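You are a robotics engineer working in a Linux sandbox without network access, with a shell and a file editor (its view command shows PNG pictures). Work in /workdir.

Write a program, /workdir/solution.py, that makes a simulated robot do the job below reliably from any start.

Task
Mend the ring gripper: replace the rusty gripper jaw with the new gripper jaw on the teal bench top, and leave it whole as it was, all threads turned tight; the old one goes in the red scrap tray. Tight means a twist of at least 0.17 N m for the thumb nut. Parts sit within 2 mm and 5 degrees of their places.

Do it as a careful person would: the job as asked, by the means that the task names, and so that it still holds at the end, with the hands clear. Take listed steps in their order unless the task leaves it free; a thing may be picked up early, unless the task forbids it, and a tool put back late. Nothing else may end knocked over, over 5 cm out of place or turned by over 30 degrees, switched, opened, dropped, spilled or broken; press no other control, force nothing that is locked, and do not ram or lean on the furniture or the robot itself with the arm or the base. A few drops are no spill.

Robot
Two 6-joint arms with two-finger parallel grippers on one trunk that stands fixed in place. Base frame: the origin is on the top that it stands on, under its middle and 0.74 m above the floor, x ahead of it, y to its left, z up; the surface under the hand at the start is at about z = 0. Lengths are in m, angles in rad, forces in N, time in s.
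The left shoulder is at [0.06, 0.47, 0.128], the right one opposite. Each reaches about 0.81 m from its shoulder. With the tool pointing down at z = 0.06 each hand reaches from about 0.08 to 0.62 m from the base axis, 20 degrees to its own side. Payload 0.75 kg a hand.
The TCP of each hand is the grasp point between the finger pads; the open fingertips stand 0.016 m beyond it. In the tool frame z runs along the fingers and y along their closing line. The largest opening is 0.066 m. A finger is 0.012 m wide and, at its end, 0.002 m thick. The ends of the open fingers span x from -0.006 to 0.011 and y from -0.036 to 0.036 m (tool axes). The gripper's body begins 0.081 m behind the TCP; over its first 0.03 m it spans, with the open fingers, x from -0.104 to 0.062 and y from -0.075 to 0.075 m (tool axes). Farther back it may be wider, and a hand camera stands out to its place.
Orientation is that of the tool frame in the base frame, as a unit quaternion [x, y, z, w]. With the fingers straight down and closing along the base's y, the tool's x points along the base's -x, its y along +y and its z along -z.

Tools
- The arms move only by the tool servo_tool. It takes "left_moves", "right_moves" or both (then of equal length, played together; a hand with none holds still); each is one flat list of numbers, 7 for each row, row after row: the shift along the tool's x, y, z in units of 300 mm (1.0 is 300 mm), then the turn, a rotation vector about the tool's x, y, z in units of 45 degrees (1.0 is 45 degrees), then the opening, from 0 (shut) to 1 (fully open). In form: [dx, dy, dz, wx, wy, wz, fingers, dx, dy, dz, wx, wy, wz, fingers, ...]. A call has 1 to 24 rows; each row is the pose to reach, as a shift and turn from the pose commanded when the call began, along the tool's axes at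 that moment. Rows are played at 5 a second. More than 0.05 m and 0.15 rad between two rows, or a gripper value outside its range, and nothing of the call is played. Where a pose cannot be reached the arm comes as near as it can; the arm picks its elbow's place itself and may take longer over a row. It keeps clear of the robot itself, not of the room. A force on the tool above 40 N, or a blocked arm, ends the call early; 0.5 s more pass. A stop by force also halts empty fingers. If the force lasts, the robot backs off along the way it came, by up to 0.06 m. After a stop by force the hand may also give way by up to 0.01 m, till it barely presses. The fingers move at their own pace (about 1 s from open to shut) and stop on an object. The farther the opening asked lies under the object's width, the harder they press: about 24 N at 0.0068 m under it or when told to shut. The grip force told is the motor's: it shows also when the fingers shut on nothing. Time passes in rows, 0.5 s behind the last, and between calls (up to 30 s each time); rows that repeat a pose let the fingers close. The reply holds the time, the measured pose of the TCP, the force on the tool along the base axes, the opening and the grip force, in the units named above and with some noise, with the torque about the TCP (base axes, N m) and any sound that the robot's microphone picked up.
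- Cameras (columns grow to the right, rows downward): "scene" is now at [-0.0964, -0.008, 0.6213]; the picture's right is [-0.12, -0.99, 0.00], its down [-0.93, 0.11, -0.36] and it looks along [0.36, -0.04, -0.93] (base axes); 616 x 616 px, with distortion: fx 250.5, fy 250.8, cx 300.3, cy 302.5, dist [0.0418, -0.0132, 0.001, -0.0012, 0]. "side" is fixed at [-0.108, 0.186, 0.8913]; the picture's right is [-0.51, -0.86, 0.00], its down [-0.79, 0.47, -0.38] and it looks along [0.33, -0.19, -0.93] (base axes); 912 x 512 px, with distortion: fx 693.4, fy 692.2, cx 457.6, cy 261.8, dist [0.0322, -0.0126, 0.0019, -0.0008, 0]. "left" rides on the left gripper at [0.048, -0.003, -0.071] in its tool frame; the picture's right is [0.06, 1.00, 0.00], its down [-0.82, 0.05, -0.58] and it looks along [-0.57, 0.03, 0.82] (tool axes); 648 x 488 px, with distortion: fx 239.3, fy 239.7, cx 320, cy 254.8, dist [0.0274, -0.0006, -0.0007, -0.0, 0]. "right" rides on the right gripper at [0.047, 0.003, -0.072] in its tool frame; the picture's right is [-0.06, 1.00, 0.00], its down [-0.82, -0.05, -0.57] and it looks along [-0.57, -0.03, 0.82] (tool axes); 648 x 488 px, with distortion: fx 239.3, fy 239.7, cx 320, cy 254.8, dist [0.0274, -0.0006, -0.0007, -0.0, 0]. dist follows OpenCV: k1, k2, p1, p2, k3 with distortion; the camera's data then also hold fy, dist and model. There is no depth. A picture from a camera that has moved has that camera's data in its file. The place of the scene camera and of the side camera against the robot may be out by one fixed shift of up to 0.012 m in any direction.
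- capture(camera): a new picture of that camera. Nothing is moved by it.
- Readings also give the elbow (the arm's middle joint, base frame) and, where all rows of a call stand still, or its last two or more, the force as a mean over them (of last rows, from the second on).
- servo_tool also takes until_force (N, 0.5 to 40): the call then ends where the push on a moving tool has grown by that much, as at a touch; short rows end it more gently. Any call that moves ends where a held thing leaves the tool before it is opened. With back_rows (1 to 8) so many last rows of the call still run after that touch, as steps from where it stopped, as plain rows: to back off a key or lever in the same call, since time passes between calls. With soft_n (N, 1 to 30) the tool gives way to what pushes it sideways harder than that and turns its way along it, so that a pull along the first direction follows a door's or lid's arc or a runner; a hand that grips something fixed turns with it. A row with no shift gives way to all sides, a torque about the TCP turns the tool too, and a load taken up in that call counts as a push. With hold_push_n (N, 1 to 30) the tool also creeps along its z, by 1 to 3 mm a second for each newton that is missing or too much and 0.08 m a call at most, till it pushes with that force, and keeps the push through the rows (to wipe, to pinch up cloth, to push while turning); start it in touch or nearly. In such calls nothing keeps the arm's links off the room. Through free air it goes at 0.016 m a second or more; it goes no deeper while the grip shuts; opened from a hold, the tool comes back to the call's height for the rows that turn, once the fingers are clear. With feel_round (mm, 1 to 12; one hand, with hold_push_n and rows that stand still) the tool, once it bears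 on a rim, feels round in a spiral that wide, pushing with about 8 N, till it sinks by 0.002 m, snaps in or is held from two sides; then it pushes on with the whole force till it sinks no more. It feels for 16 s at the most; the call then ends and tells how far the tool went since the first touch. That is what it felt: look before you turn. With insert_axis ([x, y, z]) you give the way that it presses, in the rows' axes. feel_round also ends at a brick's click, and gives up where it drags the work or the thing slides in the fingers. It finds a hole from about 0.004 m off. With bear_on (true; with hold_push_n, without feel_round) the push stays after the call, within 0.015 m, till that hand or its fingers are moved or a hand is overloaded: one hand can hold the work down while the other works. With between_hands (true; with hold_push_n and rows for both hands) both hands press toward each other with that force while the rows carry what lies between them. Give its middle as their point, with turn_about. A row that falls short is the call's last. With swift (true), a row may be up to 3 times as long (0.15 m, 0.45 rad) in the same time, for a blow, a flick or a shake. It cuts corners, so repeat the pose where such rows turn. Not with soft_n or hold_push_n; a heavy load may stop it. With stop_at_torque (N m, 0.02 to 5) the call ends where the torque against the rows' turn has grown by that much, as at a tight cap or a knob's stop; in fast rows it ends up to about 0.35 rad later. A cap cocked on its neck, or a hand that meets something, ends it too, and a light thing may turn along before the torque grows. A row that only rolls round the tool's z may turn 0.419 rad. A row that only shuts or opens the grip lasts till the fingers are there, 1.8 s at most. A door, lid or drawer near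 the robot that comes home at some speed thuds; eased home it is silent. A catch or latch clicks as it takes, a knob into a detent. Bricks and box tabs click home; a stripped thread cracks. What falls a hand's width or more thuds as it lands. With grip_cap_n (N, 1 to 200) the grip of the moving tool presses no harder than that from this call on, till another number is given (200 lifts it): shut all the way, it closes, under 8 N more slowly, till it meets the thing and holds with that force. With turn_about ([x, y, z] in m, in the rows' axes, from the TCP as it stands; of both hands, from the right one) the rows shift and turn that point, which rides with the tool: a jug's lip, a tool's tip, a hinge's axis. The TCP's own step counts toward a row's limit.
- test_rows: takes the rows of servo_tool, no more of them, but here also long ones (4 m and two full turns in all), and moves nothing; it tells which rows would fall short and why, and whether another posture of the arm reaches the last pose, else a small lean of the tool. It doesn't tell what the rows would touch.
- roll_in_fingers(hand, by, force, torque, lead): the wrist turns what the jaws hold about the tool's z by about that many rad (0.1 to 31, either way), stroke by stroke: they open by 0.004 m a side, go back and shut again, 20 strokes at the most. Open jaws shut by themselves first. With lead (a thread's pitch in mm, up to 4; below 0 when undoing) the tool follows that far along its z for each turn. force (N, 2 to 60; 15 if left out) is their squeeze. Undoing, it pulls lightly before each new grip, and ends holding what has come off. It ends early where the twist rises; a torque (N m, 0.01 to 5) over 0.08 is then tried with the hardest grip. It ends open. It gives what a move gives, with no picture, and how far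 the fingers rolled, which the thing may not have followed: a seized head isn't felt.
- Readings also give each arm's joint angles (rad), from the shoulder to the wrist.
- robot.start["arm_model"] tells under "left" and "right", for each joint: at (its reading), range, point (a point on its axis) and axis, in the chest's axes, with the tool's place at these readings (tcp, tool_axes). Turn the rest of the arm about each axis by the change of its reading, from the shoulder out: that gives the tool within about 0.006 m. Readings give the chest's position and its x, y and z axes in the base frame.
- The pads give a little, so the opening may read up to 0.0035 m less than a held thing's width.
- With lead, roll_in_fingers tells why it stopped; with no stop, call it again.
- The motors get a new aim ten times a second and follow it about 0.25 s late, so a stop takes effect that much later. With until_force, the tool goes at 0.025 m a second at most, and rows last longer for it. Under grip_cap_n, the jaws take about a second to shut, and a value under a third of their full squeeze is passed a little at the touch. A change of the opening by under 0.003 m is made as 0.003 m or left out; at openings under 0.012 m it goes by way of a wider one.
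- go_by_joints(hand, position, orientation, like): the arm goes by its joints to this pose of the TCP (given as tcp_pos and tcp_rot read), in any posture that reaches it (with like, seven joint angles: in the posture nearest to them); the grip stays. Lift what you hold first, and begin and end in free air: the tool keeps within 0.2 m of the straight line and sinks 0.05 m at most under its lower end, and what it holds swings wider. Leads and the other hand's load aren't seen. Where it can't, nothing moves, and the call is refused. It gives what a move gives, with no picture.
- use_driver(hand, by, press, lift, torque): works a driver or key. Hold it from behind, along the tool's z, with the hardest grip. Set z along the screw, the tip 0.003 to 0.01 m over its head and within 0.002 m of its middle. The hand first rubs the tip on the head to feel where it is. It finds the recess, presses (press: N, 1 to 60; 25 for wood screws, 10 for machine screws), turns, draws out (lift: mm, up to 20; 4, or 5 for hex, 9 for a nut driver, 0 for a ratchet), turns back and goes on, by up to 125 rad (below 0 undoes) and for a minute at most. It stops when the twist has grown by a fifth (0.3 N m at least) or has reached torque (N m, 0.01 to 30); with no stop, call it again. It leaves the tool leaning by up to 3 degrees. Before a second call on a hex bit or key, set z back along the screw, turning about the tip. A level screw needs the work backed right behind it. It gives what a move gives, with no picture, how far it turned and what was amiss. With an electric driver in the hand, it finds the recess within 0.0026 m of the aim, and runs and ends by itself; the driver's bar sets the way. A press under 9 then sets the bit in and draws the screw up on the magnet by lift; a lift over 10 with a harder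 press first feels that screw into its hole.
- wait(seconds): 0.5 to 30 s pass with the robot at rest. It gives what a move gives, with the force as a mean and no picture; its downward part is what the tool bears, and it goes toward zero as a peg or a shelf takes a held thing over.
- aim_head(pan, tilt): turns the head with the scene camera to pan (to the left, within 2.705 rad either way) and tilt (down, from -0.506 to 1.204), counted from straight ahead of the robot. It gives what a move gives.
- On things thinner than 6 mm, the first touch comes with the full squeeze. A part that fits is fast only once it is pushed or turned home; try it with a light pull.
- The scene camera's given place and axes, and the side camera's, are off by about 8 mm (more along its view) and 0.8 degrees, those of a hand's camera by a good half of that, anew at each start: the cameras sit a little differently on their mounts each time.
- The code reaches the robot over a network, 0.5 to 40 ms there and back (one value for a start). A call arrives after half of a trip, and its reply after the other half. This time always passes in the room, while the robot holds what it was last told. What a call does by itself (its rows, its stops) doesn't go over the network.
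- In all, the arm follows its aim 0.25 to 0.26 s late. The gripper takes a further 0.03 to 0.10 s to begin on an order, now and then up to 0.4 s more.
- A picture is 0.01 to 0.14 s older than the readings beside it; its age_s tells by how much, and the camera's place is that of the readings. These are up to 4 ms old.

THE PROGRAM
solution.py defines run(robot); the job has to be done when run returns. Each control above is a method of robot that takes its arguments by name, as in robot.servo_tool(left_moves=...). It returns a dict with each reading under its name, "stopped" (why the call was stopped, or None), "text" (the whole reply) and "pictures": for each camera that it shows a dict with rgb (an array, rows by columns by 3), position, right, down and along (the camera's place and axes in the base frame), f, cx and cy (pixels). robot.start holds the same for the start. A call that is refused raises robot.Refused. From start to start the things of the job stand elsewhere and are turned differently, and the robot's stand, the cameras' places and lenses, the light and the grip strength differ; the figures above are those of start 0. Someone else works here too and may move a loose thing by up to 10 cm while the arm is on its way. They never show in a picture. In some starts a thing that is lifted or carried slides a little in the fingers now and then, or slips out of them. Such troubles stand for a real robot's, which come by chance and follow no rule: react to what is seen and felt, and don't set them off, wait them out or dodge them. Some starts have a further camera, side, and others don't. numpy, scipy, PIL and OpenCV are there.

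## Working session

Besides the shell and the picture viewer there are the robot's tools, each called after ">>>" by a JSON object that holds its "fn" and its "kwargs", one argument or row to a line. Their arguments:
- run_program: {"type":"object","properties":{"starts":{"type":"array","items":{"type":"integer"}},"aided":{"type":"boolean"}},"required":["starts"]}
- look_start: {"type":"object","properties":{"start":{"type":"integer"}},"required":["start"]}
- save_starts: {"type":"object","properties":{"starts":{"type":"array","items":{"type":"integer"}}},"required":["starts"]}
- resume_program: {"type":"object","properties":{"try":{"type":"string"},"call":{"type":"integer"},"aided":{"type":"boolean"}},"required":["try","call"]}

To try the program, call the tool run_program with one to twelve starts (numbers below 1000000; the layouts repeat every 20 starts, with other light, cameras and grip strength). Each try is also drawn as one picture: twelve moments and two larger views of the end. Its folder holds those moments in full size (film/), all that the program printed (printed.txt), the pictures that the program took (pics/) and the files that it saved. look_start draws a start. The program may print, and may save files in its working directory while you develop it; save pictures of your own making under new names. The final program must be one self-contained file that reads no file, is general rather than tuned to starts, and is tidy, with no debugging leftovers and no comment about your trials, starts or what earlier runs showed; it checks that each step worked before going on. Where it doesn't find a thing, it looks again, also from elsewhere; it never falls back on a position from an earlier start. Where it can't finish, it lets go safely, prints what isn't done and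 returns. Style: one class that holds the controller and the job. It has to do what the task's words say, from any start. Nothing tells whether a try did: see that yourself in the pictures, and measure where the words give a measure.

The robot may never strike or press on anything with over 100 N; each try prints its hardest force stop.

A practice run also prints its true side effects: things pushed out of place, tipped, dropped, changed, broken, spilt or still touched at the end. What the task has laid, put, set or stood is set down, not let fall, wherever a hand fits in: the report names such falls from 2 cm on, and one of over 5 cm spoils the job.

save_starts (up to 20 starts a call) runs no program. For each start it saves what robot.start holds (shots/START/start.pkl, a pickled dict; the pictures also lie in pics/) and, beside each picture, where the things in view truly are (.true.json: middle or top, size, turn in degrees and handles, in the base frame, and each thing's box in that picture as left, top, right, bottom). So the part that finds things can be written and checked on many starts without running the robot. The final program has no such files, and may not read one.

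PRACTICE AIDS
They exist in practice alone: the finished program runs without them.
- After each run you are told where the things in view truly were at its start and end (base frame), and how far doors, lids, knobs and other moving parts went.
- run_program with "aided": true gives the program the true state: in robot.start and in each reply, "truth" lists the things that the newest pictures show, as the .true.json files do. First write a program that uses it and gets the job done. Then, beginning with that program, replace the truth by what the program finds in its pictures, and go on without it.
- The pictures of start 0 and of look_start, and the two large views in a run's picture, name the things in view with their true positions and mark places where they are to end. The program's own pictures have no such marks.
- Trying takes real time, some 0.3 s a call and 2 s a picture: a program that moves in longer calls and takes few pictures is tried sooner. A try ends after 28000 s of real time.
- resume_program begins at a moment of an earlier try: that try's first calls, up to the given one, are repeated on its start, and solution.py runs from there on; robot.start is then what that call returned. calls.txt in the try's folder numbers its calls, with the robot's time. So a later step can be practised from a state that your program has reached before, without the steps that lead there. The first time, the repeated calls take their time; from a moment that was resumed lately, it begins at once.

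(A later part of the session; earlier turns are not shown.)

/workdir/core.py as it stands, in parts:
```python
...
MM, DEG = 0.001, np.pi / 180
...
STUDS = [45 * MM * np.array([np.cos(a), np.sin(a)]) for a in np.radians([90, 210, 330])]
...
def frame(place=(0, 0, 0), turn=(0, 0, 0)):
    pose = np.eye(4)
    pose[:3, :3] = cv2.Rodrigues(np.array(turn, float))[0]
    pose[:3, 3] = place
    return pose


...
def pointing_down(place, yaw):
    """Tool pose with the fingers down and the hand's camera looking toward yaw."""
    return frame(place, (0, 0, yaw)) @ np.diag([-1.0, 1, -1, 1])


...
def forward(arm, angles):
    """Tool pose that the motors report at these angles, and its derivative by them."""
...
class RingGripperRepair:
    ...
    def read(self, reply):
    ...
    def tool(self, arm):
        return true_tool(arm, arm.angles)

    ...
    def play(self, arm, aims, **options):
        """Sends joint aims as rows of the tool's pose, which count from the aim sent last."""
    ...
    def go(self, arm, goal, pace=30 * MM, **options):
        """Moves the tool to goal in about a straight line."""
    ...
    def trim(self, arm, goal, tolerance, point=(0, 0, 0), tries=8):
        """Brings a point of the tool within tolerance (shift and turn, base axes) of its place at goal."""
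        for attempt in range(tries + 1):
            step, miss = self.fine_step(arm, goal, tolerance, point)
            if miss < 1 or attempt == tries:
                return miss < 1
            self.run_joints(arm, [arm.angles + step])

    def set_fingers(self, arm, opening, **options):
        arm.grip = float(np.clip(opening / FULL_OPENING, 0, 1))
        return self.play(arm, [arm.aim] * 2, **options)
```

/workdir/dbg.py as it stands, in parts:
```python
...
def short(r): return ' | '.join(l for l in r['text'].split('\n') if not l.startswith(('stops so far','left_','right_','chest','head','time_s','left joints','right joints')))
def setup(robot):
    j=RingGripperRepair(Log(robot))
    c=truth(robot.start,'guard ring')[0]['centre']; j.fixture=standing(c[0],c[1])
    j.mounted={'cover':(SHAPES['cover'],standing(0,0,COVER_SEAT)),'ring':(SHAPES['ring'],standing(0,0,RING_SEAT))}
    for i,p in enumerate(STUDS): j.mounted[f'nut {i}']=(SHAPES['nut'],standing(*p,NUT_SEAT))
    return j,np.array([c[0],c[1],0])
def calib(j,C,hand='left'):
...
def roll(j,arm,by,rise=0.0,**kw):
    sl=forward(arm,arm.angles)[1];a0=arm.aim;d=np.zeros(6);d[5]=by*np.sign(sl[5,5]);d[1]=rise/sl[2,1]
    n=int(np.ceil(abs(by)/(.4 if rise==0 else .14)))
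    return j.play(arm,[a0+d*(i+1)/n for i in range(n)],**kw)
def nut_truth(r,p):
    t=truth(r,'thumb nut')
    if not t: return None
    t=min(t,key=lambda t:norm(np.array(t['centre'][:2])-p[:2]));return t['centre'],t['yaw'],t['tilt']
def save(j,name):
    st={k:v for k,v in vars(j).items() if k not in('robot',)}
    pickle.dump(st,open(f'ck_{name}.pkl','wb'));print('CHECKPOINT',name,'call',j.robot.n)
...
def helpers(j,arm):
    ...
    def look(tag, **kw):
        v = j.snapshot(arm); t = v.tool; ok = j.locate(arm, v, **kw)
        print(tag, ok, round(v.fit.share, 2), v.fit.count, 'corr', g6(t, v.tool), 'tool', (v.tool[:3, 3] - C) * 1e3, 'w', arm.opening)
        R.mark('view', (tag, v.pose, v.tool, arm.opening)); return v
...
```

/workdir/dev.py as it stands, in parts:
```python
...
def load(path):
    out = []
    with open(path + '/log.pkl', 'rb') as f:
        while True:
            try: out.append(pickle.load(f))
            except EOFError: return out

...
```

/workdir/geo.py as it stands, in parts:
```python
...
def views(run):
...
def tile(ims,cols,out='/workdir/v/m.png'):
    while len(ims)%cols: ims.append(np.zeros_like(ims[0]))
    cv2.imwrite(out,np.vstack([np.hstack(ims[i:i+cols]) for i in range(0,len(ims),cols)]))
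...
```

```bash
cd /workdir && cat > solution.py <<'EOF'
import sys; sys.path.insert(0,'/workdir')
from dbg import *
def run(robot):
    j,C=setup(robot)
    hand='left' if C[1]>0 else 'right'; sg=1 if hand=='left' else -1
    arm=calib(j,C,hand); look,st=helpers(j,arm)
    k=0 if hand=='left' else 2
    P=C+np.r_[STUDS[k],0]
    tol=np.r_[[.5*MM]*3,[1*DEG]*3]
    def at(z,yaw,dx=3):
        return pointing_down(P+(0,0,z*MM),yaw)@frame((-dx*MM,0,0))
    def s2(tag):
        r=j.reading
        print(tag,'lag',round((arm.aim-arm.angles)[5]*1e3),'q6',round(np.degrees(arm.angles[5]),1),'tq',r[hand+'_wrist_torque'][2],'gf',r[hand+'_gripper_force'],'w',arm.opening,'z',round(j.tool(arm)[2,3]*1e3,1),nut_truth(r,P)[1:],r['stopped'] or '')
    j.go(arm,at(135,-sg*1.57)); j.set_fingers(arm,34*MM); look('above')
    j.go(arm,at(103,-sg*1.57)); j.trim(arm,at(103,-sg*1.57),tol)
    j.set_fingers(arm,0); s2('shut')
    save(j,'shut')
    for i in range(6): roll(j,arm,.05); s2('undo')
    for i in range(2): roll(j,arm,.2); s2('undo')
    for i in range(2): roll(j,arm,-.2); s2('do')
    for i in range(12): roll(j,arm,-.05); s2('do')
    for z in (108,112):
        j.set_fingers(arm,32*MM)
        j.go(arm,at(z,-sg*1.57)); j.trim(arm,at(z,-sg*1.57),tol)
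        j.set_fingers(arm,0); s2('shut %d'%z)
        for i in range(5): roll(j,arm,-.06); s2('do')
    j.set_fingers(arm,32*MM)
    j.go(arm,at(104,-sg*1.57)); j.trim(arm,at(104,-sg*1.57),tol)
    r=j.read(j.robot.roll_in_fingers(hand=hand,by=1.0,force=60,torque=.3,lead=1));arm.aim=arm.angles
    print(short(r)); s2('rif')
EOF
```

```text
(no output)
```

>>> {"fn": "run_program", "kwargs": {
  "starts": [2,0],
  "aided": true
}}

```text
start 2: the program ran to its end; ended at 79 s after 74 calls; force stops 0; side effects: none; picture: runs/016_start2/film.png
truly, at the start (base frame, m): gripper jaw middle [0.338, -0.141, 0.024], turned 54.0 degrees; gripper jaw middle [0.272, -0.057, 0.066], turned 30.0 degrees; gripper jaw middle [0.228, -0.057, 0.066], turned 150.0 degrees; jaw cover middle [0.25, -0.07, 0.072], turned -90.0 degrees; guard ring middle [0.25, -0.07, 0.075], turned -90.0 degrees; thumb nut middle [0.289, -0.092, 0.086], turned -90.0 degrees; thumb nut middle [0.25, -0.025, 0.086], turned -90.0 degrees; thumb nut middle [0.211, -0.092, 0.086], turned -90.0 degrees; rusty gripper jaw middle [0.25, -0.095, 0.066], turned -90.0 degrees; red scrap tray top [0.215, -0.284, 0.004], turned -72.0 degrees; leaflet middle [0.5, -0.042, 0.133], turned -92.0 degrees; scrap tray middle [0.215, -0.284, 0.015], turned -72.0 degrees
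truly, at the end (base frame, m): gripper jaw middle [0.338, -0.141, 0.024], turned 54.0 degrees; gripper jaw middle [0.272, -0.057, 0.066], turned 30.0 degrees; gripper jaw middle [0.228, -0.057, 0.066], turned 150.0 degrees; jaw cover middle [0.25, -0.07, 0.072], turned -90.0 degrees; guard ring middle [0.25, -0.07, 0.075], turned -90.0 degrees; thumb nut middle [0.289, -0.093, 0.086], turned -94.0 degrees; thumb nut middle [0.25, -0.025, 0.086], turned -90.0 degrees; thumb nut middle [0.211, -0.092, 0.086], turned -90.0 degrees; rusty gripper jaw middle [0.25, -0.095, 0.066], turned -90.0 degrees; red scrap tray top [0.215, -0.284, 0.004], turned -72.0 degrees; leaflet middle [0.5, -0.042, 0.133], turned -92.0 degrees; scrap tray middle [0.215, -0.284, 0.015], turned -72.0 degrees
]
above True 0.87 206 corr [-0.12  0.47 -0.2  -0.1   0.03  0.09] tool [ 39.56 -20.18 132.61] w 0.0341
shut lag 3 q6 -27.7 tq 0.09 gf 22.1 w 0.0208 z 104.0 (-90.0, 0) 
CHECKPOINT shut call 20
undo lag -12 q6 -29.7 tq -0.11 gf 22.3 w 0.0208 z 104.1 (-90.0, 0) 
undo lag -13 q6 -32.5 tq -0.1 gf 22.3 w 0.0208 z 104.1 (-90.0, 0) 
undo lag -5 q6 -35.8 tq -0.07 gf 21.6 w 0.0208 z 104.0 (-90.0, 0) 
undo lag -17 q6 -38.0 tq -0.25 gf 22.3 w 0.0209 z 104.0 (-89.0, 0) 
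undo lag -21 q6 -40.6 tq -0.25 gf 21.7 w 0.0209 z 103.7 (-89.0, 0) 
undo lag -11 q6 -44.1 tq -0.1 gf 21.6 w 0.0209 z 103.8 (-87.0, 0) 
undo lag -19 q6 -55.1 tq -0.1 gf 21.8 w 0.0209 z 103.8 (-76.0, 0) 
undo lag -18 q6 -66.6 tq -0.06 gf 21.9 w 0.0211 z 103.9 (-64.0, 0) 
do lag 11 q6 -56.8 tq 0.02 gf 22.1 w 0.0209 z 103.7 (-74.0, 0) 
do lag 14 q6 -45.5 tq 0.12 gf 21.6 w 0.0209 z 103.8 (-83.0, 0) 
do lag 9 q6 -42.3 tq 0.12 gf 21.5 w 0.0209 z 103.8 (-84.0, 0) 
do lag 12 q6 -39.7 tq 0.17 gf 22.4 w 0.0208 z 103.8 (-86.0, 0) 
do lag 13 q6 -36.8 tq 0.16 gf 21.7 w 0.0208 z 103.7 (-88.0, 0) 
do lag 11 q6 -33.9 tq 0.22 gf 21.6 w 0.0207 z 103.6 (-90.0, 0) 
do lag 12 q6 -31.0 tq 0.14 gf 22.3 w 0.0207 z 103.7 (-90.0, 0) 
do lag 12 q6 -28.2 tq 0.21 gf 21.9 w 0.0208 z 103.7 (-90.0, 0) 
do lag 12 q6 -25.3 tq 0.16 gf 21.5 w 0.0208 z 103.7 (-90.0, 0) 
do lag 12 q6 -22.5 tq 0.14 gf 22.6 w 0.0207 z 103.7 (-90.0, 0) 
do lag 18 q6 -19.9 tq 0.16 gf 21.5 w 0.0208 z 103.8 (-90.0, 0) 
do lag 13 q6 -16.8 tq 0.15 gf 22.0 w 0.0209 z 103.8 (-90.0, 0) 
do lag 14 q6 -14.0 tq 0.22 gf 21.5 w 0.0209 z 103.8 (-91.0, 0) 
do lag 19 q6 -11.4 tq 0.25 gf 21.8 w 0.0211 z 103.7 (-92.0, 0) 
shut 108 lag 0 q6 -27.7 tq 0.02 gf 21.8 w 0.0208 z 107.8 (-92.0, 0) 
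do lag 11 q6 -24.8 tq 0.1 gf 22.3 w 0.0208 z 107.9 (-92.0, 0) 
do lag 10 q6 -21.3 tq 0.13 gf 22.1 w 0.0208 z 107.9 (-92.0, 0) 
do lag 12 q6 -18.0 tq 0.14 gf 22.3 w 0.0209 z 108.0 (-92.0, 0) 
do lag 19 q6 -15.0 tq 0.18 gf 22.5 w 0.0209 z 108.0 (-92.0, 0) 
do lag 18 q6 -11.5 tq 0.18 gf 22.0 w 0.0211 z 108.0 (-92.0, 0) 
shut 112 lag -1 q6 -27.2 tq 0.0 gf 22.1 w 0.0208 z 112.0 (-93.0, 0) 
do lag 19 q6 -24.9 tq 0.19 gf 22.3 w 0.0208 z 112.0 (-93.0, 0) 
do lag 12 q6 -21.1 tq 0.13 gf 22.0 w 0.0208 z 112.0 (-93.0, 0) 
do lag 15 q6 -17.7 tq 0.18 gf 22.0 w 0.0209 z 112.0 (-93.0, 0) 
do lag 11 q6 -14.1 tq 0.18 gf 22.3 w 0.0209 z 112.2 (-93.0, 0) 
do lag 15 q6 -10.9 tq 0.19 gf 21.8 w 0.0211 z 112.2 (-93.0, 0) 
fingers rolled: 0.995 | strokes: 1
rif lag 0 q6 29.6 tq 0.03 gf 0.0 w 0.0328 z 101.7 (-94.0, 0)

start 0: the program ran to its end; ended at 79 s after 80 calls; force stops 0; side effects: none; picture: runs/016_start0/film.png
truly, at the start (base frame, m): gripper jaw middle [0.208, 0.207, 0.024], turned 138.0 degrees; gripper jaw middle [0.172, 0.043, 0.066], turned 30.0 degrees; gripper jaw middle [0.128, 0.043, 0.066], turned 150.0 degrees; jaw cover middle [0.15, 0.03, 0.072], turned -90.0 degrees; guard ring middle [0.15, 0.03, 0.075], turned -90.0 degrees; thumb nut middle [0.189, 0.008, 0.086], turned -90.0 degrees; thumb nut middle [0.15, 0.075, 0.086], turned -90.0 degrees; thumb nut middle [0.111, 0.008, 0.086], turned -90.0 degrees; rusty gripper jaw middle [0.15, 0.005, 0.066], turned -90.0 degrees; red scrap tray top [0.144, -0.161, 0.004], turned -109.0 degrees; leaflet middle [0.386, -0.016, 0.133], turned -84.0 degrees; scrap tray middle [0.144, -0.161, 0.015], turned -109.0 degrees
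truly, at the end (base frame, m): gripper jaw middle [0.208, 0.207, 0.024], turned 138.0 degrees; gripper jaw middle [0.172, 0.043, 0.066], turned 30.0 degrees; gripper jaw middle [0.128, 0.043, 0.066], turned 150.0 degrees; jaw cover middle [0.15, 0.03, 0.072], turned -90.0 degrees; guard ring middle [0.15, 0.03, 0.075], turned -90.0 degrees; thumb nut middle [0.189, 0.008, 0.086], turned -90.0 degrees; thumb nut middle [0.15, 0.075, 0.086], turned -94.0 degrees; thumb nut middle [0.111, 0.008, 0.086], turned -90.0 degrees; rusty gripper jaw middle [0.15, 0.005, 0.066], turned -90.0 degrees; red scrap tray top [0.144, -0.161, 0.004], turned -109.0 degrees; leaflet middle [0.386, -0.016, 0.133], turned -84.0 degrees; scrap tray middle [0.144, -0.161, 0.015], turned -109.0 degrees
rue 0.93 206 corr [-0.36 -0.15 -0.21 -0.03 -0.04  0.05] tool [ -0.04  40.73 134.34] w 0.0341
shut lag -6 q6 -15.2 tq 0.01 gf 24.2 w 0.0208 z 102.8 (-90.0, 0) 
CHECKPOINT shut call 23
undo lag 13 q6 -13.5 tq -0.16 gf 23.5 w 0.0208 z 102.8 (-90.0, 0) 
undo lag 10 q6 -10.4 tq -0.14 gf 24.1 w 0.0208 z 102.7 (-90.0, 0) 
undo lag 10 q6 -7.6 tq -0.12 gf 24.2 w 0.0208 z 102.6 (-90.0, 0) 
undo lag 13 q6 -4.9 tq -0.16 gf 23.8 w 0.0208 z 102.5 (-88.0, 0) 
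undo lag 12 q6 -1.9 tq -0.13 gf 24.3 w 0.0208 z 102.4 (-86.0, 0) 
undo lag 11 q6 1.0 tq -0.14 gf 24.5 w 0.0208 z 102.4 (-83.0, 0) 
undo lag 12 q6 12.4 tq -0.09 gf 23.9 w 0.0208 z 102.5 (-71.0, 0) 
undo lag 7 q6 24.1 tq -0.03 gf 24.0 w 0.0208 z 102.5 (-60.0, 0) 
do lag -11 q6 13.7 tq 0.06 gf 24.3 w 0.0208 z 102.4 (-70.0, 0) 
do lag -19 q6 2.7 tq 0.12 gf 24.1 w 0.0208 z 102.4 (-81.0, 0) 
do lag -21 q6 -0.1 tq 0.12 gf 24.0 w 0.0208 z 102.4 (-84.0, 0) 
do lag -19 q6 -3.0 tq 0.19 gf 24.3 w 0.0208 z 102.4 (-86.0, 0) 
do lag -21 q6 -5.8 tq 0.18 gf 23.5 w 0.0208 z 102.4 (-88.0, 0) 
do lag -22 q6 -8.6 tq 0.18 gf 24.5 w 0.0208 z 102.3 (-90.0, 0) 
do lag -23 q6 -11.4 tq 0.2 gf 23.9 w 0.0205 z 102.3 (-91.0, 0) 
do lag -21 q6 -14.4 tq 0.19 gf 23.9 w 0.0208 z 102.2 (-91.0, 0) 
do lag -22 q6 -17.2 tq 0.14 gf 24.1 w 0.0208 z 102.1 (-92.0, 0) 
do lag -18 q6 -20.3 tq 0.13 gf 24.1 w 0.0208 z 102.1 (-92.0, 0) 
do lag -14 q6 -23.4 tq 0.13 gf 24.3 w 0.0205 z 102.0 (-92.0, 0) 
do lag -19 q6 -26.0 tq 0.17 gf 23.7 w 0.0208 z 102.0 (-92.0, 0) 
do lag -16 q6 -29.0 tq 0.21 gf 23.9 w 0.0208 z 102.0 (-92.0, 0) 
do lag -19 q6 -31.7 tq 0.22 gf 24.0 w 0.0208 z 101.9 (-92.0, 0) 
shut 108 lag 0 q6 -14.6 tq -0.03 gf 23.8 w 0.0208 z 107.6 (-92.0, 0) 
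do lag -21 q6 -16.9 tq 0.15 gf 24.2 w 0.0208 z 107.6 (-92.0, 0) 
do lag -17 q6 -20.5 tq 0.15 gf 24.2 w 0.0208 z 107.7 (-93.0, 0) 
do lag -15 q6 -24.1 tq 0.09 gf 24.1 w 0.0208 z 107.7 (-93.0, 0) 
do lag -21 q6 -27.2 tq 0.17 gf 23.8 w 0.0208 z 107.7 (-93.0, 0) 
do lag -28 q6 -30.2 tq 0.2 gf 23.9 w 0.0208 z 107.8 (-93.0, 0) 
shut 112 lag 1 q6 -14.5 tq -0.09 gf 24.1 w 0.0205 z 112.4 (-93.0, 0) 
do lag -17 q6 -16.9 tq 0.12 gf 24.0 w 0.0205 z 112.5 (-93.0, 0) 
do lag -19 q6 -20.2 tq 0.16 gf 23.7 w 0.0208 z 112.7 (-93.0, 0) 
do lag -13 q6 -24.0 tq 0.16 gf 23.6 w 0.0208 z 112.9 (-93.0, 0) 
do lag -17 q6 -27.2 tq 0.13 gf 23.7 w 0.0208 z 113.1 (-93.0, 0) 
do lag -24 q6 -30.2 tq 0.22 gf 23.8 w 0.0208 z 113.2 (-93.0, 0) 
fingers rolled: 0.995 | strokes: 1
rif lag 0 q6 -72.2 tq 0.06 gf 0.0 w 0.0328 z 103.4 (-94.0, 0)
```

```bash
cd /workdir && cat > solution.py <<'EOF'
import sys; sys.path.insert(0,'/workdir')
from dbg import *
def run(robot):
    j,C=setup(robot)
    hand='left' if C[1]>0 else 'right'; sg=1 if hand=='left' else -1
    arm=calib(j,C,hand); look,st=helpers(j,arm)
    k=0 if hand=='left' else 2
    P=C+np.r_[STUDS[k],0]
    tol=np.r_[[.5*MM]*3,[1*DEG]*3]
    def at(z,yaw,dx=3):
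        return pointing_down(P+(0,0,z*MM),yaw)@frame((-dx*MM,0,0))
    def s2(tag):
        r=j.reading
        print(tag,'q6',round(np.degrees(arm.angles[5]),1),'tq',r[hand+'_wrist_torque'][2],'gf',r[hand+'_gripper_force'],'w',arm.opening,'z',round(j.tool(arm)[2,3]*1e3,1),nut_truth(r,P)[1:],(r['stopped'] or '')[:90])
    def slow(by,step,**kw):
        n=int(abs(by)/step);sl=forward(arm,arm.angles)[1];a0=arm.aim;d=np.zeros(6);d[5]=by*np.sign(sl[5,5])
        return j.play(arm,[a0+d*(i+1)/n for i in range(n)],**kw)
    def regrip(z=104,dx=3):
        j.set_fingers(arm,32*MM)
        j.go(arm,at(z,-sg*1.57,dx)); j.trim(arm,at(z,-sg*1.57,dx),tol)
        j.set_fingers(arm,0)
    j.go(arm,at(135,-sg*1.57)); j.set_fingers(arm,34*MM); look('above')
    regrip(); s2('shut')
    roll(j,arm,1.0); s2('undo')
    for t in (.08,.12,.15,.17,.19,.21):
        regrip()
        slow(-.96,.04,stop_at_torque=t); s2('stop %.2f'%t)
        if not j.reading['stopped']: break
        regrip(); roll(j,arm,.5); s2('   undo')
    save(j,'tight')
    for i in range(3):
        regrip(); roll(j,arm,-.8); s2('fast')
    for i in range(3):
        regrip(); slow(-.9,.44,swift=True); s2('swift')
    for i in range(3):
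        regrip(dx=4); slow(-1.2,1.19,swift=True); s2('swifter')
    j.set_fingers(arm,32*MM)
EOF
```

```text
(no output)
```

>>> {"fn": "run_program", "kwargs": {
  "starts": [7,2],
  "aided": true
}}

```text
start 7: the program crashed; ended at 218 s after 176 calls; force stops 0; side effects: head nut is still touched; picture: runs/017_start7/film.png
truly, at the start (base frame, m): gripper jaw middle [0.324, 0.161, 0.024], turned -156.0 degrees; gripper jaw middle [0.272, 0.043, 0.066], turned 30.0 degrees; gripper jaw middle [0.228, 0.043, 0.066], turned 150.0 degrees; jaw cover middle [0.25, 0.03, 0.072], turned -90.0 degrees; guard ring middle [0.25, 0.03, 0.075], turned -90.0 degrees; thumb nut middle [0.289, 0.008, 0.086], turned -90.0 degrees; thumb nut middle [0.25, 0.075, 0.086], turned -90.0 degrees; thumb nut middle [0.211, 0.008, 0.086], turned -90.0 degrees; rusty gripper jaw middle [0.25, 0.005, 0.066], turned -90.0 degrees; red scrap tray top [0.147, -0.201, 0.004], turned -96.0 degrees; leaflet middle [0.503, 0.026, 0.133], turned -90.0 degrees; scrap tray middle [0.147, -0.201, 0.015], turned -96.0 degrees
truly, at the end (base frame, m): gripper jaw middle [0.324, 0.161, 0.024], turned -156.0 degrees; gripper jaw middle [0.272, 0.043, 0.066], turned 30.0 degrees; gripper jaw middle [0.228, 0.043, 0.066], turned 150.0 degrees; jaw cover middle [0.25, 0.03, 0.072], turned -90.0 degrees; guard ring middle [0.25, 0.03, 0.075], turned -90.0 degrees; thumb nut middle [0.289, 0.008, 0.086], turned -90.0 degrees; thumb nut middle [0.25, 0.075, 0.086], turned -102.0 degrees; thumb nut middle [0.211, 0.008, 0.086], turned -90.0 degrees; rusty gripper jaw middle [0.25, 0.005, 0.066], turned -90.0 degrees; red scrap tray top [0.147, -0.201, 0.004],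 turned -96.0 degrees; leaflet middle [0.503, 0.026, 0.133], turned -90.0 degrees; scrap tray middle [0.147, -0.201, 0.015], turned -96.0 degrees
e grew by the amount asked; the commanded pose is 
   undo q6 5.2 tq -0.04 gf 31.7 w 0.0204 z 103.8 (-56.0, 0) 
stop 0.15 q6 -56.3 tq -0.11 gf 31.7 w 0.0206 z 104.3 (-88.0, 0) stopped in row 16 (left hand): the torque grew by the amount asked; the commanded pose is 
   undo q6 5.8 tq -0.02 gf 31.8 w 0.0206 z 104.3 (-59.0, 0) 
stop 0.17 q6 -65.3 tq -0.13 gf 32.0 w 0.0204 z 104.1 (-93.0, 0) stopped in row 20 (left hand): the torque grew by the amount asked; the commanded pose is 
   undo q6 5.5 tq -0.07 gf 32.1 w 0.0204 z 103.7 (-66.0, 0) 
stop 0.19 q6 -63.0 tq -0.06 gf 32.0 w 0.0206 z 104.3 (-94.0, 0) stopped in row 20 (left hand): the torque grew by the amount asked; the commanded pose is 
   undo q6 6.3 tq -0.02 gf 31.9 w 0.0204 z 104.3 (-66.0, 0) 
stop 0.21 q6 -63.7 tq -0.18 gf 31.6 w 0.0206 z 103.0 (-94.0, 0) stopped in row 20 (left hand): the torque grew by the amount asked; the commanded pose is 
   undo q6 5.8 tq -0.03 gf 31.9 w 0.0204 z 104.5 (-67.0, 0) 
CHECKPOINT tight call 113
fast q6 -66.1 tq 0.28 gf 31.7 w 0.0204 z 104.7 (-94.0, 0) 
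fast q6 -66.5 tq 0.15 gf 31.6 w 0.0211 z 103.6 (-102.0, 0) 
fast q6 -66.1 tq 0.24 gf 31.2 w 0.0211 z 103.1 (-102.0, 0) 
swift q6 -71.7 tq 0.28 gf 31.5 w 0.0209 z 105.3 (-102.0, 0) 
swift q6 -72.3 tq 0.24 gf 31.8 w 0.0209 z 104.7 (-102.0, 0) 
swift q6 -71.6 tq 0.28 gf 31.9 w 0.0209 z 104.2 (-102.0, 0) 
Traceback (most recent call last):
  File "solution.py", line 36, in run
    regrip(dx=4); slow(-1.2,1.19,swift=True); s2('swifter')
                  ~~~~^^^^^^^^^^^^^^^^^^^^^^
  File "solution.py", line 17, in slow
    return j.play(arm,[a0+d*(i+1)/n for i in range(n)],**kw)
           ~~~~~~^^^^^^^^^^^^^^^^^^^^^^^^^^^^^^^^^^^^^^^^^^^
  File "/workdir/core.py", line 480, in play
    reply = self.read(self.robot.servo_tool(**{arm.hand + '_moves': [float(x) for x in rows]}, **options))
                      ~~~~~~~~~~~~~~~~~~~~~^^^^^^^^^^^^^^^^^^^^^^^^^^^^^^^^^^^^^^^^^^^^^^^^^^^^^^^^^^^^^^
  File "/workdir/dev.py", line 15, in call
    r = fn(**kw); s.n += 1
Refused: row 1 steps farther than a row can; nothing moved

start 2: the program crashed; ended at 154 s after 123 calls; force stops 0; side effects: head nut is still touched; picture: runs/017_start2/film.png
truly, at the start (base frame, m): gripper jaw middle [0.338, -0.141, 0.024], turned 54.0 degrees; gripper jaw middle [0.272, -0.057, 0.066], turned 30.0 degrees; gripper jaw middle [0.228, -0.057, 0.066], turned 150.0 degrees; jaw cover middle [0.25, -0.07, 0.072], turned -90.0 degrees; guard ring middle [0.25, -0.07, 0.075], turned -90.0 degrees; thumb nut middle [0.289, -0.092, 0.086], turned -90.0 degrees; thumb nut middle [0.25, -0.025, 0.086], turned -90.0 degrees; thumb nut middle [0.211, -0.092, 0.086], turned -90.0 degrees; rusty gripper jaw middle [0.25, -0.095, 0.066], turned -90.0 degrees; red scrap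 tray top [0.215, -0.284, 0.004], turned -72.0 degrees; leaflet middle [0.5, -0.042, 0.133], turned -92.0 degrees; scrap tray middle [0.215, -0.284, 0.015], turned -72.0 degrees
truly, at the end (base frame, m): gripper jaw middle [0.338, -0.141, 0.024], turned 54.0 degrees; gripper jaw middle [0.272, -0.057, 0.066], turned 30.0 degrees; gripper jaw middle [0.228, -0.057, 0.066], turned 150.0 degrees; jaw cover middle [0.25, -0.07, 0.072], turned -90.0 degrees; guard ring middle [0.25, -0.07, 0.075], turned -90.0 degrees; thumb nut middle [0.289, -0.093, 0.086], turned -96.0 degrees; thumb nut middle [0.25, -0.025, 0.086], turned -90.0 degrees; thumb nut middle [0.211, -0.092, 0.086], turned -90.0 degrees; rusty gripper jaw middle [0.25, -0.095, 0.066], turned -90.0 degrees; red scrap tray top [0.215, -0.284, 0.004], turned -72.0 degrees; leaflet middle [0.5, -0.042, 0.133], turned -92.0 degrees; scrap tray middle [0.215, -0.284, 0.015], turned -72.0 degrees
mount 1.0 [ 42.53   4.03 -67.38]
cal True 0.85 259 [-7.79  2.69  2.07  4.15  3.69  0.93]
cal True 0.93 280 [ 1.31 -0.35 -1.9  -0.27 -0.04  0.15]
cal True 0.91 252 [ 0.61 -0.23 -0.7  -0.04  0.15  0.11]
cal True 0.79 231 [-1.62 -0.38 -0.67 -0.19  0.18 -0.03]
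above True 0.88 211 corr [-0.03  0.32 -0.19 -0.1  -0.    0.14] tool [ 37.76 -19.66 132.93] w 0.0341
shut q6 -27.9 tq -0.04 gf 22.0 w 0.0208 z 105.4 (-90.0, 0) 
undo q6 -84.1 tq -0.1 gf 22.0 w 0.0209 z 105.4 (-42.0, 0) 
stop 0.08 q6 21.5 tq -0.15 gf 22.1 w 0.0209 z 105.8 (-85.0, 0) stopped in row 23 (right hand): the torque grew by the amount asked; the commanded pose is
   undo q6 -55.4 tq -0.02 gf 21.9 w 0.0205 z 103.8 (-57.0, 0) 
stop 0.12 q6 7.3 tq -0.15 gf 21.8 w 0.0208 z 104.7 (-88.0, 0) stopped in row 17 (right hand): the torque grew by the amount asked; the commanded pose is
   undo q6 -56.1 tq 0.01 gf 21.5 w 0.0208 z 104.2 (-60.0, 0) 
stop 0.15 q6 25.9 tq 0.2 gf 21.6 w 0.0209 z 103.1 (-90.0, 0) 
CHECKPOINT tight call 64
fast q6 16.8 tq 0.18 gf 21.7 w 0.0211 z 103.7 (-95.0, 0) 
fast q6 16.5 tq 0.25 gf 21.9 w 0.0211 z 103.9 (-96.0, 0) 
fast q6 17.1 tq 0.13 gf 21.9 w 0.0209 z 103.5 (-96.0, 0) 
swift q6 21.8 tq 0.13 gf 22.2 w 0.0211 z 103.8 (-96.0, 0) 
swift q6 22.1 tq 0.15 gf 21.6 w 0.0211 z 103.6 (-96.0, 0) 
swift q6 22.9 tq 0.11 gf 21.3 w 0.0211 z 103.2 (-96.0, 0) 
Traceback (most recent call last):
  File "solution.py", line 36, in run
    regrip(dx=4); slow(-1.2,1.19,swift=True); s2('swifter')
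                  ~~~~^^^^^^^^^^^^^^^^^^^^^^
  File "solution.py", line 17, in slow
    return j.play(arm,[a0+d*(i+1)/n for i in range(n)],**kw)
           ~~~~~~^^^^^^^^^^^^^^^^^^^^^^^^^^^^^^^^^^^^^^^^^^^
  File "/workdir/core.py", line 480, in play
    reply = self.read(self.robot.servo_tool(**{arm.hand + '_moves': [float(x) for x in rows]}, **options))
                      ~~~~~~~~~~~~~~~~~~~~~^^^^^^^^^^^^^^^^^^^^^^^^^^^^^^^^^^^^^^^^^^^^^^^^^^^^^^^^^^^^^^
  File "/workdir/dev.py", line 15, in call
    r = fn(**kw); s.n += 1
Refused: row 1 steps farther than a row can; nothing moved
```

```bash
cd /workdir && cut -c1-120 runs/017_start7/printed.txt | head -24; python - <<'EOF'
from dev import load
import numpy as np
for run,h in (('016_start2','right'),('016_start0','left')):
    L=[x for x in load('runs/'+run) if x[0]=='servo_tool']
    print(run,[x[2][h+'_wrist_torque'][2] for x in L][-60:])
print(L[-5][2]['text'])
EOF
```

```text
mount 0.9714285714285714 [ 48.08  -0.87 -74.15]
cal True 0.92 263 [ 3.87  5.11  0.9   1.5   0.95 -2.71]
cal True 0.94 284 [ 1.07  0.6  -0.53  0.04 -0.33 -0.05]
cal True 0.94 268 [-0.08 -0.3  -0.06 -0.04  0.02  0.05]
cal True 0.87 260 [-0.87  0.28  0.19  0.1   0.06 -0.04]
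above True 0.92 205 corr [-0.18 -0.12 -0.3  -0.06 -0.03 -0.06] tool [  0.14  42.46 135.14] w 0.0341
shut q6 -22.6 tq 0.0 gf 32.1 w 0.0206 z 103.6 (-90.0, 0) 
undo q6 34.2 tq -0.03 gf 31.7 w 0.0206 z 103.5 (-33.0, 0) 
stop 0.08 q6 -73.2 tq -0.1 gf 31.8 w 0.0209 z 104.7 (-84.0, 0) stopped in row 23 (left hand): the torque grew by the amo
   undo q6 6.6 tq -0.04 gf 32.3 w 0.0204 z 103.9 (-56.0, 0) 
stop 0.12 q6 -51.9 tq -0.14 gf 32.1 w 0.0206 z 104.8 (-84.0, 0) stopped in row 15 (left hand): the torque grew by the am
   undo q6 5.2 tq -0.04 gf 31.7 w 0.0204 z 103.8 (-56.0, 0) 
stop 0.15 q6 -56.3 tq -0.11 gf 31.7 w 0.0206 z 104.3 (-88.0, 0) stopped in row 16 (left hand): the torque grew by the am
   undo q6 5.8 tq -0.02 gf 31.8 w 0.0206 z 104.3 (-59.0, 0) 
stop 0.17 q6 -65.3 tq -0.13 gf 32.0 w 0.0204 z 104.1 (-93.0, 0) stopped in row 20 (left hand): the torque grew by the am
   undo q6 5.5 tq -0.07 gf 32.1 w 0.0204 z 103.7 (-66.0, 0) 
stop 0.19 q6 -63.0 tq -0.06 gf 32.0 w 0.0206 z 104.3 (-94.0, 0) stopped in row 20 (left hand): the torque grew by the am
   undo q6 6.3 tq -0.02 gf 31.9 w 0.0204 z 104.3 (-66.0, 0) 
stop 0.21 q6 -63.7 tq -0.18 gf 31.6 w 0.0206 z 103.0 (-94.0, 0) stopped in row 20 (left hand): the torque grew by the am
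   undo q6 5.8 tq -0.03 gf 31.9 w 0.0204 z 104.5 (-67.0, 0) 
CHECKPOINT tight call 113
fast q6 -66.1 tq 0.28 gf 31.7 w 0.0204 z 104.7 (-94.0, 0) 
fast q6 -66.5 tq 0.15 gf 31.6 w 0.0211 z 103.6 (-102.0, 0) 
fast q6 -66.1 tq 0.24 gf 31.2 w 0.0211 z 103.1 (-102.0, 0) 
016_start2 [-0.01, -0.03, 0.0, 0.03, -0.04, 0.04, 0.09, -0.11, -0.1, -0.07, -0.25, -0.25, -0.1, -0.1, -0.06, 0.02, 0.12, 0.12, 0.17, 0.16, 0.22, 0.14, 0.21, 0.16, 0.14, 0.16, 0.15, 0.22, 0.25, 0.05, 0.03, -0.05, 0.04, 0.02, 0.1, 0.13, 0.14, 0.18, 0.18, 0.04, -0.04, -0.02, -0.02, -0.03, 0.0, 0.19, 0.13, 0.18, 0.18, 0.19, 0.03, 0.01, -0.04, 0.03, -0.03, 0.0, -0.03, 0.03, -0.01, 0.08]
016_start0 [0.07, -0.05, -0.04, 0.01, -0.16, -0.14, -0.12, -0.16, -0.13, -0.14, -0.09, -0.03, 0.06, 0.12, 0.12, 0.19, 0.18, 0.18, 0.2, 0.19, 0.14, 0.13, 0.13, 0.17, 0.21, 0.22, 0.04, -0.02, 0.0, -0.01, -0.04, -0.03, 0.02, 0.01, -0.01, -0.03, 0.15, 0.15, 0.09, 0.17, 0.2, -0.04, -0.01, -0.01, -0.09, 0.12, 0.16, 0.16, 0.13, 0.22, 0.01, 0.01, -0.02, -0.03, 0.03, 0.01, -0.02, 0.0, 0.01, 0.0]
time_s: 68.9
left_tcp_pos: [0.1542, 0.0804, 0.0994]
left_tcp_rot: [0.718, 0.696, 0.016, -0.011]
left_contact_force: [-1.1, 4.6, 1.8]
left_wrist_torque: [0.07, -0.06, 0.01]
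left_width: 0.032
left_gripper_force: 0.1
left_joint angles: [1.34, 0.236, 0.0, 1.698, -0.016, 1.244, -0.257]
left_elbow: [0.0888, 0.345, 0.406]
right_tcp_pos: [0.2449, -0.3642, 0.2429]
right_tcp_rot: [-0.002, 1.0, 0.008, 0.003]
right_contact_force: [0.4, 0.0, -0.1]
right_wrist_torque: [-0.03, -0.01, 0.0]
right_width: 0.066
right_gripper_force: 0.1
right_joint angles: [0.508, -0.489, 0.0, 1.988, 0.012, 1.632, 0.504]
right_elbow: [-0.0171, -0.5129, 0.4209]
left joints allow a turn about the tool's z of: [2.793, -3.316]
chest position: [-0.0002, -0.0001, 0.128]
chest axes: [[1.0, 0.0, 0.0], [0.0, 1.0, 0.0], [0.0, 0.0, 1.0]]
head pan, tilt: [-0.124, 1.201]
```

```bash
cd /workdir && cat > solution.py <<'EOF'
import sys; sys.path.insert(0,'/workdir')
from dbg import *
def run(robot):
    j,C=setup(robot)
    hand='left' if C[1]>0 else 'right'; sg=1 if hand=='left' else -1
    arm=calib(j,C,hand); look,st=helpers(j,arm)
    k=0 if hand=='left' else 2
    P=C+np.r_[STUDS[k],0]
    tol=np.r_[[.5*MM]*3,[1*DEG]*3]
    def at(z,yaw,dx=3):
        return pointing_down(P+(0,0,z*MM),yaw)@frame((-dx*MM,0,0))
    def s2(tag):
        r=j.reading
        print(tag,'q6',round(np.degrees(arm.angles[5]),1),'tq',r[hand+'_wrist_torque'][2],'gf',r[hand+'_gripper_force'],'w',arm.opening,'z',round(j.tool(arm)[2,3]*1e3,1),nut_truth(r,P)[1:],(r['stopped'] or '')[:40])
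    def slow(by,step,**kw):
        n=int(round(abs(by)/step));sl=forward(arm,arm.angles)[1];a0=arm.aim;d=np.zeros(6);d[5]=by*np.sign(sl[5,5])
        return j.play(arm,[a0+d*(i+1)/n for i in range(n)],**kw)
    def regrip(z=104,dx=3,yaw=-sg*1.57,shut=True):
        j.set_fingers(arm,32*MM)
        j.go(arm,at(z,yaw,dx)); j.trim(arm,at(z,yaw,dx),tol)
        if shut: j.set_fingers(arm,0)
    j.go(arm,at(135,-sg*1.57)); j.set_fingers(arm,34*MM); look('above')
    if hand=='left':
        T=[]
        for i in range(25): r=slow(-.025,.025); T.append(r[hand+'_wrist_torque'][2])
        print('free',np.mean(T[3:]),np.std(T[3:]))
        for rep in range(3):
            regrip(); roll(j,arm,1.0)
            D=[]
            for i in range(50):
                r=slow(-.025,.025); D.append((nut_truth(r,P)[1],r[hand+'_wrist_torque'][2]))
            print('D',D)
        j.set_fingers(arm,32*MM); return
    regrip(); save(j,'shut')
    for i in range(3): regrip(); roll(j,arm,-.4); s2('fast')
    for i in range(3): regrip(z=111); roll(j,arm,-.4); s2('high')
    for i in range(3): regrip(z=95,yaw=30*DEG+.2); roll(j,arm,-.4); s2('deep')
    for i in range(3):
        regrip(z=103); sl=forward(arm,arm.angles)[1]; d=np.zeros(6); d[1]=.012/sl[2,1]; j.play(arm,[arm.aim+d]); roll(j,arm,-.4); s2('pull')
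    for i in range(3):
        regrip(z=107); sl=forward(arm,arm.angles)[1]; d=np.zeros(6); d[1]=-.012/sl[2,1]; j.play(arm,[arm.aim+d]); roll(j,arm,-.4); s2('push')
    for i in range(3):
        regrip(shut=False,yaw=-sg*1.57+1.2); arm.grip=0; slow(-1.6,.4); s2('impact')
    for i in range(3):
        regrip(); 
        sl=forward(arm,arm.angles)[1];a0=arm.aim;d=np.zeros(6);d[5]=-.12*np.sign(sl[5,5])
        j.play(arm,[a0+d*(1+n//3) for n in range(12)]); s2('pulses')
    j.set_fingers(arm,32*MM)
EOF
```

```text
(no output)
```

>>> {"fn": "run_program", "kwargs": {
  "starts": [7,2],
  "aided": true
}}

```text
start 7: the program ran to its end; ended at 180 s after 223 calls; force stops 0; side effects: none; picture: runs/018_start7/film.png
truly, at the start (base frame, m): gripper jaw middle [0.324, 0.161, 0.024], turned -156.0 degrees; gripper jaw middle [0.272, 0.043, 0.066], turned 30.0 degrees; gripper jaw middle [0.228, 0.043, 0.066], turned 150.0 degrees; jaw cover middle [0.25, 0.03, 0.072], turned -90.0 degrees; guard ring middle [0.25, 0.03, 0.075], turned -90.0 degrees; thumb nut middle [0.289, 0.008, 0.086], turned -90.0 degrees; thumb nut middle [0.25, 0.075, 0.086], turned -90.0 degrees; thumb nut middle [0.211, 0.008, 0.086], turned -90.0 degrees; rusty gripper jaw middle [0.25, 0.005, 0.066], turned -90.0 degrees; red scrap tray top [0.147, -0.201, 0.004], turned -96.0 degrees; leaflet middle [0.503, 0.026, 0.133], turned -90.0 degrees; scrap tray middle [0.147, -0.201, 0.015], turned -96.0 degrees
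truly, at the end (base frame, m): gripper jaw middle [0.324, 0.161, 0.024], turned -156.0 degrees; gripper jaw middle [0.272, 0.043, 0.066], turned 30.0 degrees; gripper jaw middle [0.228, 0.043, 0.066], turned 150.0 degrees; jaw cover middle [0.25, 0.03, 0.072], turned -90.0 degrees; guard ring middle [0.25, 0.03, 0.075], turned -90.0 degrees; thumb nut middle [0.289, 0.008, 0.086], turned -90.0 degrees; thumb nut middle [0.25, 0.075, 0.086], turned -96.0 degrees; thumb nut middle [0.211, 0.008, 0.086], turned -90.0 degrees; rusty gripper jaw middle [0.25, 0.005, 0.066], turned -90.0 degrees; red scrap tray top [0.147, -0.201, 0.004], turned -96.0 degrees; leaflet middle [0.503, 0.026, 0.133], turned -90.0 degrees; scrap tray middle [0.147, -0.201, 0.015], turned -96.0 degrees
True 0.92 263 [-0.02 -0.22 -0.29 -0.01  0.01  0.05]
cal True 0.89 268 [-0.85  0.23  0.11  0.07  0.1  -0.08]
above True 0.92 204 corr [-0.16 -0.23 -0.15  0.04  0.01 -0.01] tool [  0.39  42.71 135.23] w 0.0341
free 0.019545454545454546 0.02704831917602153
D [(-34.0, 0.04), (-35.0, 0.06), (-37.0, 0.06), (-38.0, 0.04), (-39.0, 0.05), (-41.0, 0.05), (-42.0, 0.03), (-44.0, 0.03), (-45.0, 0.01), (-46.0, 0.05), (-48.0, 0.08), (-50.0, 0.07), (-51.0, 0.07), (-52.0, 0.07), (-54.0, 0.06), (-55.0, 0.12), (-57.0, 0.05), (-58.0, 0.0), (-59.0, 0.07), (-61.0, 0.1), (-62.0, 0.1), (-64.0, 0.09), (-65.0, 0.06), (-66.0, 0.04), (-68.0, 0.07), (-70.0, 0.07), (-71.0, 0.05), (-72.0, 0.06), (-73.0, 0.09), (-75.0, 0.04), (-76.0, 0.08), (-78.0, 0.13), (-79.0, 0.11), (-80.0, 0.16), (-82.0, 0.13), (-83.0, 0.17), (-84.0, 0.12), (-86.0, 0.13), (-87.0, 0.18), (-88.0, 0.16), (-89.0, 0.17), (-89.0, 0.22), (-89.0, 0.18), (-90.0, 0.26), (-90.0, 0.22), (-90.0, 0.2), (-90.0, 0.2), (-91.0, 0.21), (-92.0, 0.25), (-92.0, 0.2)]
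D [(-37.0, 0.05), (-38.0, 0.08), (-39.0, 0.07), (-41.0, 0.06), (-42.0, 0.08), (-44.0, 0.08), (-45.0, 0.06), (-47.0, 0.1), (-48.0, 0.06), (-49.0, 0.04), (-51.0, 0.05), (-52.0, 0.09), (-54.0, 0.08), (-55.0, 0.06), (-57.0, 0.07), (-58.0, 0.07), (-60.0, 0.09), (-61.0, 0.06), (-63.0, 0.06), (-64.0, -0.01), (-65.0, 0.06), (-67.0, 0.07), (-69.0, 0.07), (-70.0, 0.1), (-71.0, 0.05), (-72.0, 0.1), (-74.0, 0.07), (-76.0, 0.08), (-77.0, 0.08), (-78.0, 0.15), (-79.0, 0.1), (-81.0, 0.12), (-82.0, 0.14), (-83.0, 0.11), (-85.0, 0.12), (-87.0, 0.14), (-88.0, 0.18), (-89.0, 0.16), (-91.0, 0.18), (-92.0, 0.19), (-93.0, 0.25), (-93.0, 0.26), (-93.0, 0.21), (-93.0, 0.15), (-94.0, 0.16), (-94.0, 0.16), (-94.0, 0.19), (-94.0, 0.2), (-94.0, 0.19), (-94.0, 0.18)]
D [(-40.0, 0.08), (-41.0, 0.1), (-43.0, 0.06), (-44.0, 0.07), (-46.0, 0.11), (-47.0, 0.12), (-49.0, 0.09), (-51.0, 0.07), (-52.0, 0.01), (-53.0, 0.07), (-55.0, 0.09), (-56.0, 0.07), (-58.0, 0.04), (-59.0, 0.09), (-60.0, 0.1), (-62.0, 0.08), (-63.0, 0.01), (-65.0, 0.04), (-66.0, 0.07), (-68.0, 0.05), (-69.0, 0.06), (-71.0, 0.04), (-72.0, 0.05), (-74.0, 0.09), (-75.0, 0.03), (-77.0, 0.12), (-78.0, 0.12), (-80.0, 0.15), (-81.0, 0.15), (-82.0, 0.15), (-83.0, 0.16), (-85.0, 0.13), (-86.0, 0.15), (-87.0, 0.18), (-89.0, 0.16), (-90.0, 0.18), (-91.0, 0.23), (-93.0, 0.16), (-94.0, 0.26), (-94.0, 0.24), (-94.0, 0.19), (-95.0, 0.2), (-95.0, 0.28), (-95.0, 0.23), (-95.0, 0.21), (-95.0, 0.17), (-96.0, 0.24), (-96.0, 0.17), (-96.0, 0.17), (-96.0, 0.21)]

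start 2: the program ran to its end; ended at 228 s after 225 calls; force stops 1, the hardest at 40 N; side effects: none; picture: runs/018_start2/film.png
truly, at the start (base frame, m): gripper jaw middle [0.338, -0.141, 0.024], turned 54.0 degrees; gripper jaw middle [0.272, -0.057, 0.066], turned 30.0 degrees; gripper jaw middle [0.228, -0.057, 0.066], turned 150.0 degrees; jaw cover middle [0.25, -0.07, 0.072], turned -90.0 degrees; guard ring middle [0.25, -0.07, 0.075], turned -90.0 degrees; thumb nut middle [0.289, -0.092, 0.086], turned -90.0 degrees; thumb nut middle [0.25, -0.025, 0.086], turned -90.0 degrees; thumb nut middle [0.211, -0.092, 0.086], turned -90.0 degrees; rusty gripper jaw middle [0.25, -0.095, 0.066], turned -90.0 degrees; red scrap tray top [0.215, -0.284, 0.004], turned -72.0 degrees; leaflet middle [0.5, -0.042, 0.133], turned -92.0 degrees; scrap tray middle [0.215, -0.284, 0.015], turned -72.0 degrees
truly, at the end (base frame, m): gripper jaw middle [0.338, -0.141, 0.024], turned 54.0 degrees; gripper jaw middle [0.272, -0.057, 0.066], turned 30.0 degrees; gripper jaw middle [0.228, -0.057, 0.066], turned 150.0 degrees; jaw cover middle [0.25, -0.07, 0.072], turned -90.0 degrees; guard ring middle [0.25, -0.07, 0.075], turned -90.0 degrees; thumb nut middle [0.289, -0.093, 0.086], turned -108.0 degrees; thumb nut middle [0.25, -0.025, 0.086], turned -90.0 degrees; thumb nut middle [0.211, -0.092, 0.086], turned -90.0 degrees; rusty gripper jaw middle [0.25, -0.095, 0.066], turned -90.0 degrees; red scrap tray top [0.215, -0.284, 0.004], turned -72.0 degrees; leaflet middle [0.5, -0.042, 0.133], turned -92.0 degrees; scrap tray middle [0.215, -0.284, 0.015], turned -72.0 degrees
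mount 1.0 [ 42.61   3.98 -67.34]
cal True 0.85 258 [-7.83  2.92  2.03  3.91  3.71  1.  ]
cal True 0.93 281 [ 1.51 -0.49 -1.71 -0.08 -0.05  0.  ]
cal True 0.92 256 [ 0.48 -0.35 -0.68  0.04  0.16  0.09]
cal True 0.78 230 [-1.67 -0.53 -0.89 -0.18  0.08  0.02]
above True 0.86 206 corr [ 0.03  0.34 -0.2   0.01 -0.02  0.05] tool [ 38.99 -19.88 133.13] w 0.0341
CHECKPOINT shut call 16
fast q6 -6.3 tq 0.2 gf 22.0 w 0.0213 z 104.9 (-94.0, 0) 
fast q6 -5.6 tq 0.2 gf 21.8 w 0.0213 z 103.6 (-95.0, 0) 
fast q6 -5.8 tq 0.16 gf 21.4 w 0.0211 z 104.3 (-95.0, 0) 
high q6 -6.3 tq 0.22 gf 22.2 w 0.0213 z 113.0 (-95.0, 0) 
high q6 -6.2 tq 0.24 gf 22.0 w 0.0213 z 110.3 (-96.0, 0) 
high q6 -5.9 tq 0.17 gf 22.2 w 0.0213 z 110.3 (-96.0, 0) 
deep q6 42.1 tq 0.44 gf 21.6 w 0.0166 z 85.1 (-108.0, 0) 
deep q6 41.4 tq 0.13 gf 22.1 w 0.019 z 94.2 (-108.0, 0) 
deep q6 42.4 tq 0.2 gf 22.8 w 0.0191 z 94.6 (-108.0, 0) 
pull q6 -5.8 tq 0.1 gf 21.7 w 0.0209 z 105.5 (-108.0, 0) 
pull q6 -5.7 tq 0.16 gf 21.5 w 0.0208 z 101.4 (-108.0, 0) 
pull q6 -5.6 tq 0.18 gf 22.3 w 0.0208 z 105.3 (-108.0, 0) 
push q6 -6.2 tq 0.06 gf 21.7 w 0.0208 z 101.2 (-108.0, 0) 
push q6 -6.0 tq 0.09 gf 21.9 w 0.0209 z 107.5 (-108.0, 0) 
push q6 -5.9 tq 0.15 gf 21.6 w 0.0208 z 103.9 (-108.0, 0) 
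impact q6 -5.3 tq 0.18 gf 21.6 w 0.0208 z 103.8 (-108.0, 0) 
impact q6 -5.3 tq 0.14 gf 21.8 w 0.0209 z 101.2 (-108.0, 0) 
impact q6 -5.7 tq 0.06 gf 22.0 w 0.0209 z 106.5 (-108.0, 0) 
pulses q6 -1.1 tq 0.19 gf 22.0 w 0.0208 z 104.0 (-108.0, 0) 
pulses q6 -0.8 tq 0.2 gf 22.1 w 0.0208 z 104.7 (-108.0, 0) 
pulses q6 -1.5 tq 0.13 gf 21.5 w 0.0208 z 103.7 (-108.0, 0)
```

```bash
cd /workdir
python - <<'EOF'
from geo import *
for r in ('008_start7','009_start7','013_start7'):
    V=views(r); print(r,[(i,v.tag) for i,v in enumerate(V)])
V=views('008_start7')
tile([v.rgb[...,::-1] for v in V[:12]],3)
im=cv2.imread('v/m.png');cv2.imwrite('v/m.png',cv2.resize(im,None,fx=.8,fy=.8,interpolation=cv2.INTER_AREA))
EOF
```

```text
008_start7 [(0, 'bare'), (1, 'bare'), (2, 'above'), (3, 'at'), (4, 'shut'), (5, 'up'), (6, 'up'), (7, 'up'), (8, 'carry'), (9, 'down'), (10, 'left'), (11, 'left'), (12, 'bare'), (13, 'bare'), (14, 'bare'), (15, 'bare'), (16, 'bare'), (17, 'above'), (18, 'at'), (19, 'shut'), (20, 'up'), (21, 'up'), (22, 'up'), (23, 'carry'), (24, 'down'), (25, 'left'), (26, 'left'), (27, 'bare'), (28, 'bare'), (29, 'bare'), (30, 'bare'), (31, 'bare')]
009_start7 [(0, 'newjaw'), (1, 'newjaw'), (2, 'newjaw'), (3, 'newjaw'), (4, 'newjaw'), (5, 'newjaw'), (6, 'newjaw'), (7, 'above'), (8, 'at'), (9, 'shut'), (10, 'up'), (11, 'up'), (12, 'up'), (13, 'up'), (14, 'empty'), (15, 'empty'), (16, 'empty'), (17, 'up'), (18, 'hover'), (19, 'pressed'), (20, 'hover'), (21, 'pressed'), (22, 'hover'), (23, 'pressed'), (24, 'hover'), (25, 'pressed'), (26, 'hover'), (27, 'pressed'), (28, 'hover'), (29, 'pressed')]
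013_start7 [(0, 'hand'), (1, 'hand'), (2, 'hand'), (3, 'hand'), (4, 'hand'), (5, 'hand'), (6, 'hand'), (7, 'hand'), (8, 'hand'), (9, 'hand')]
```

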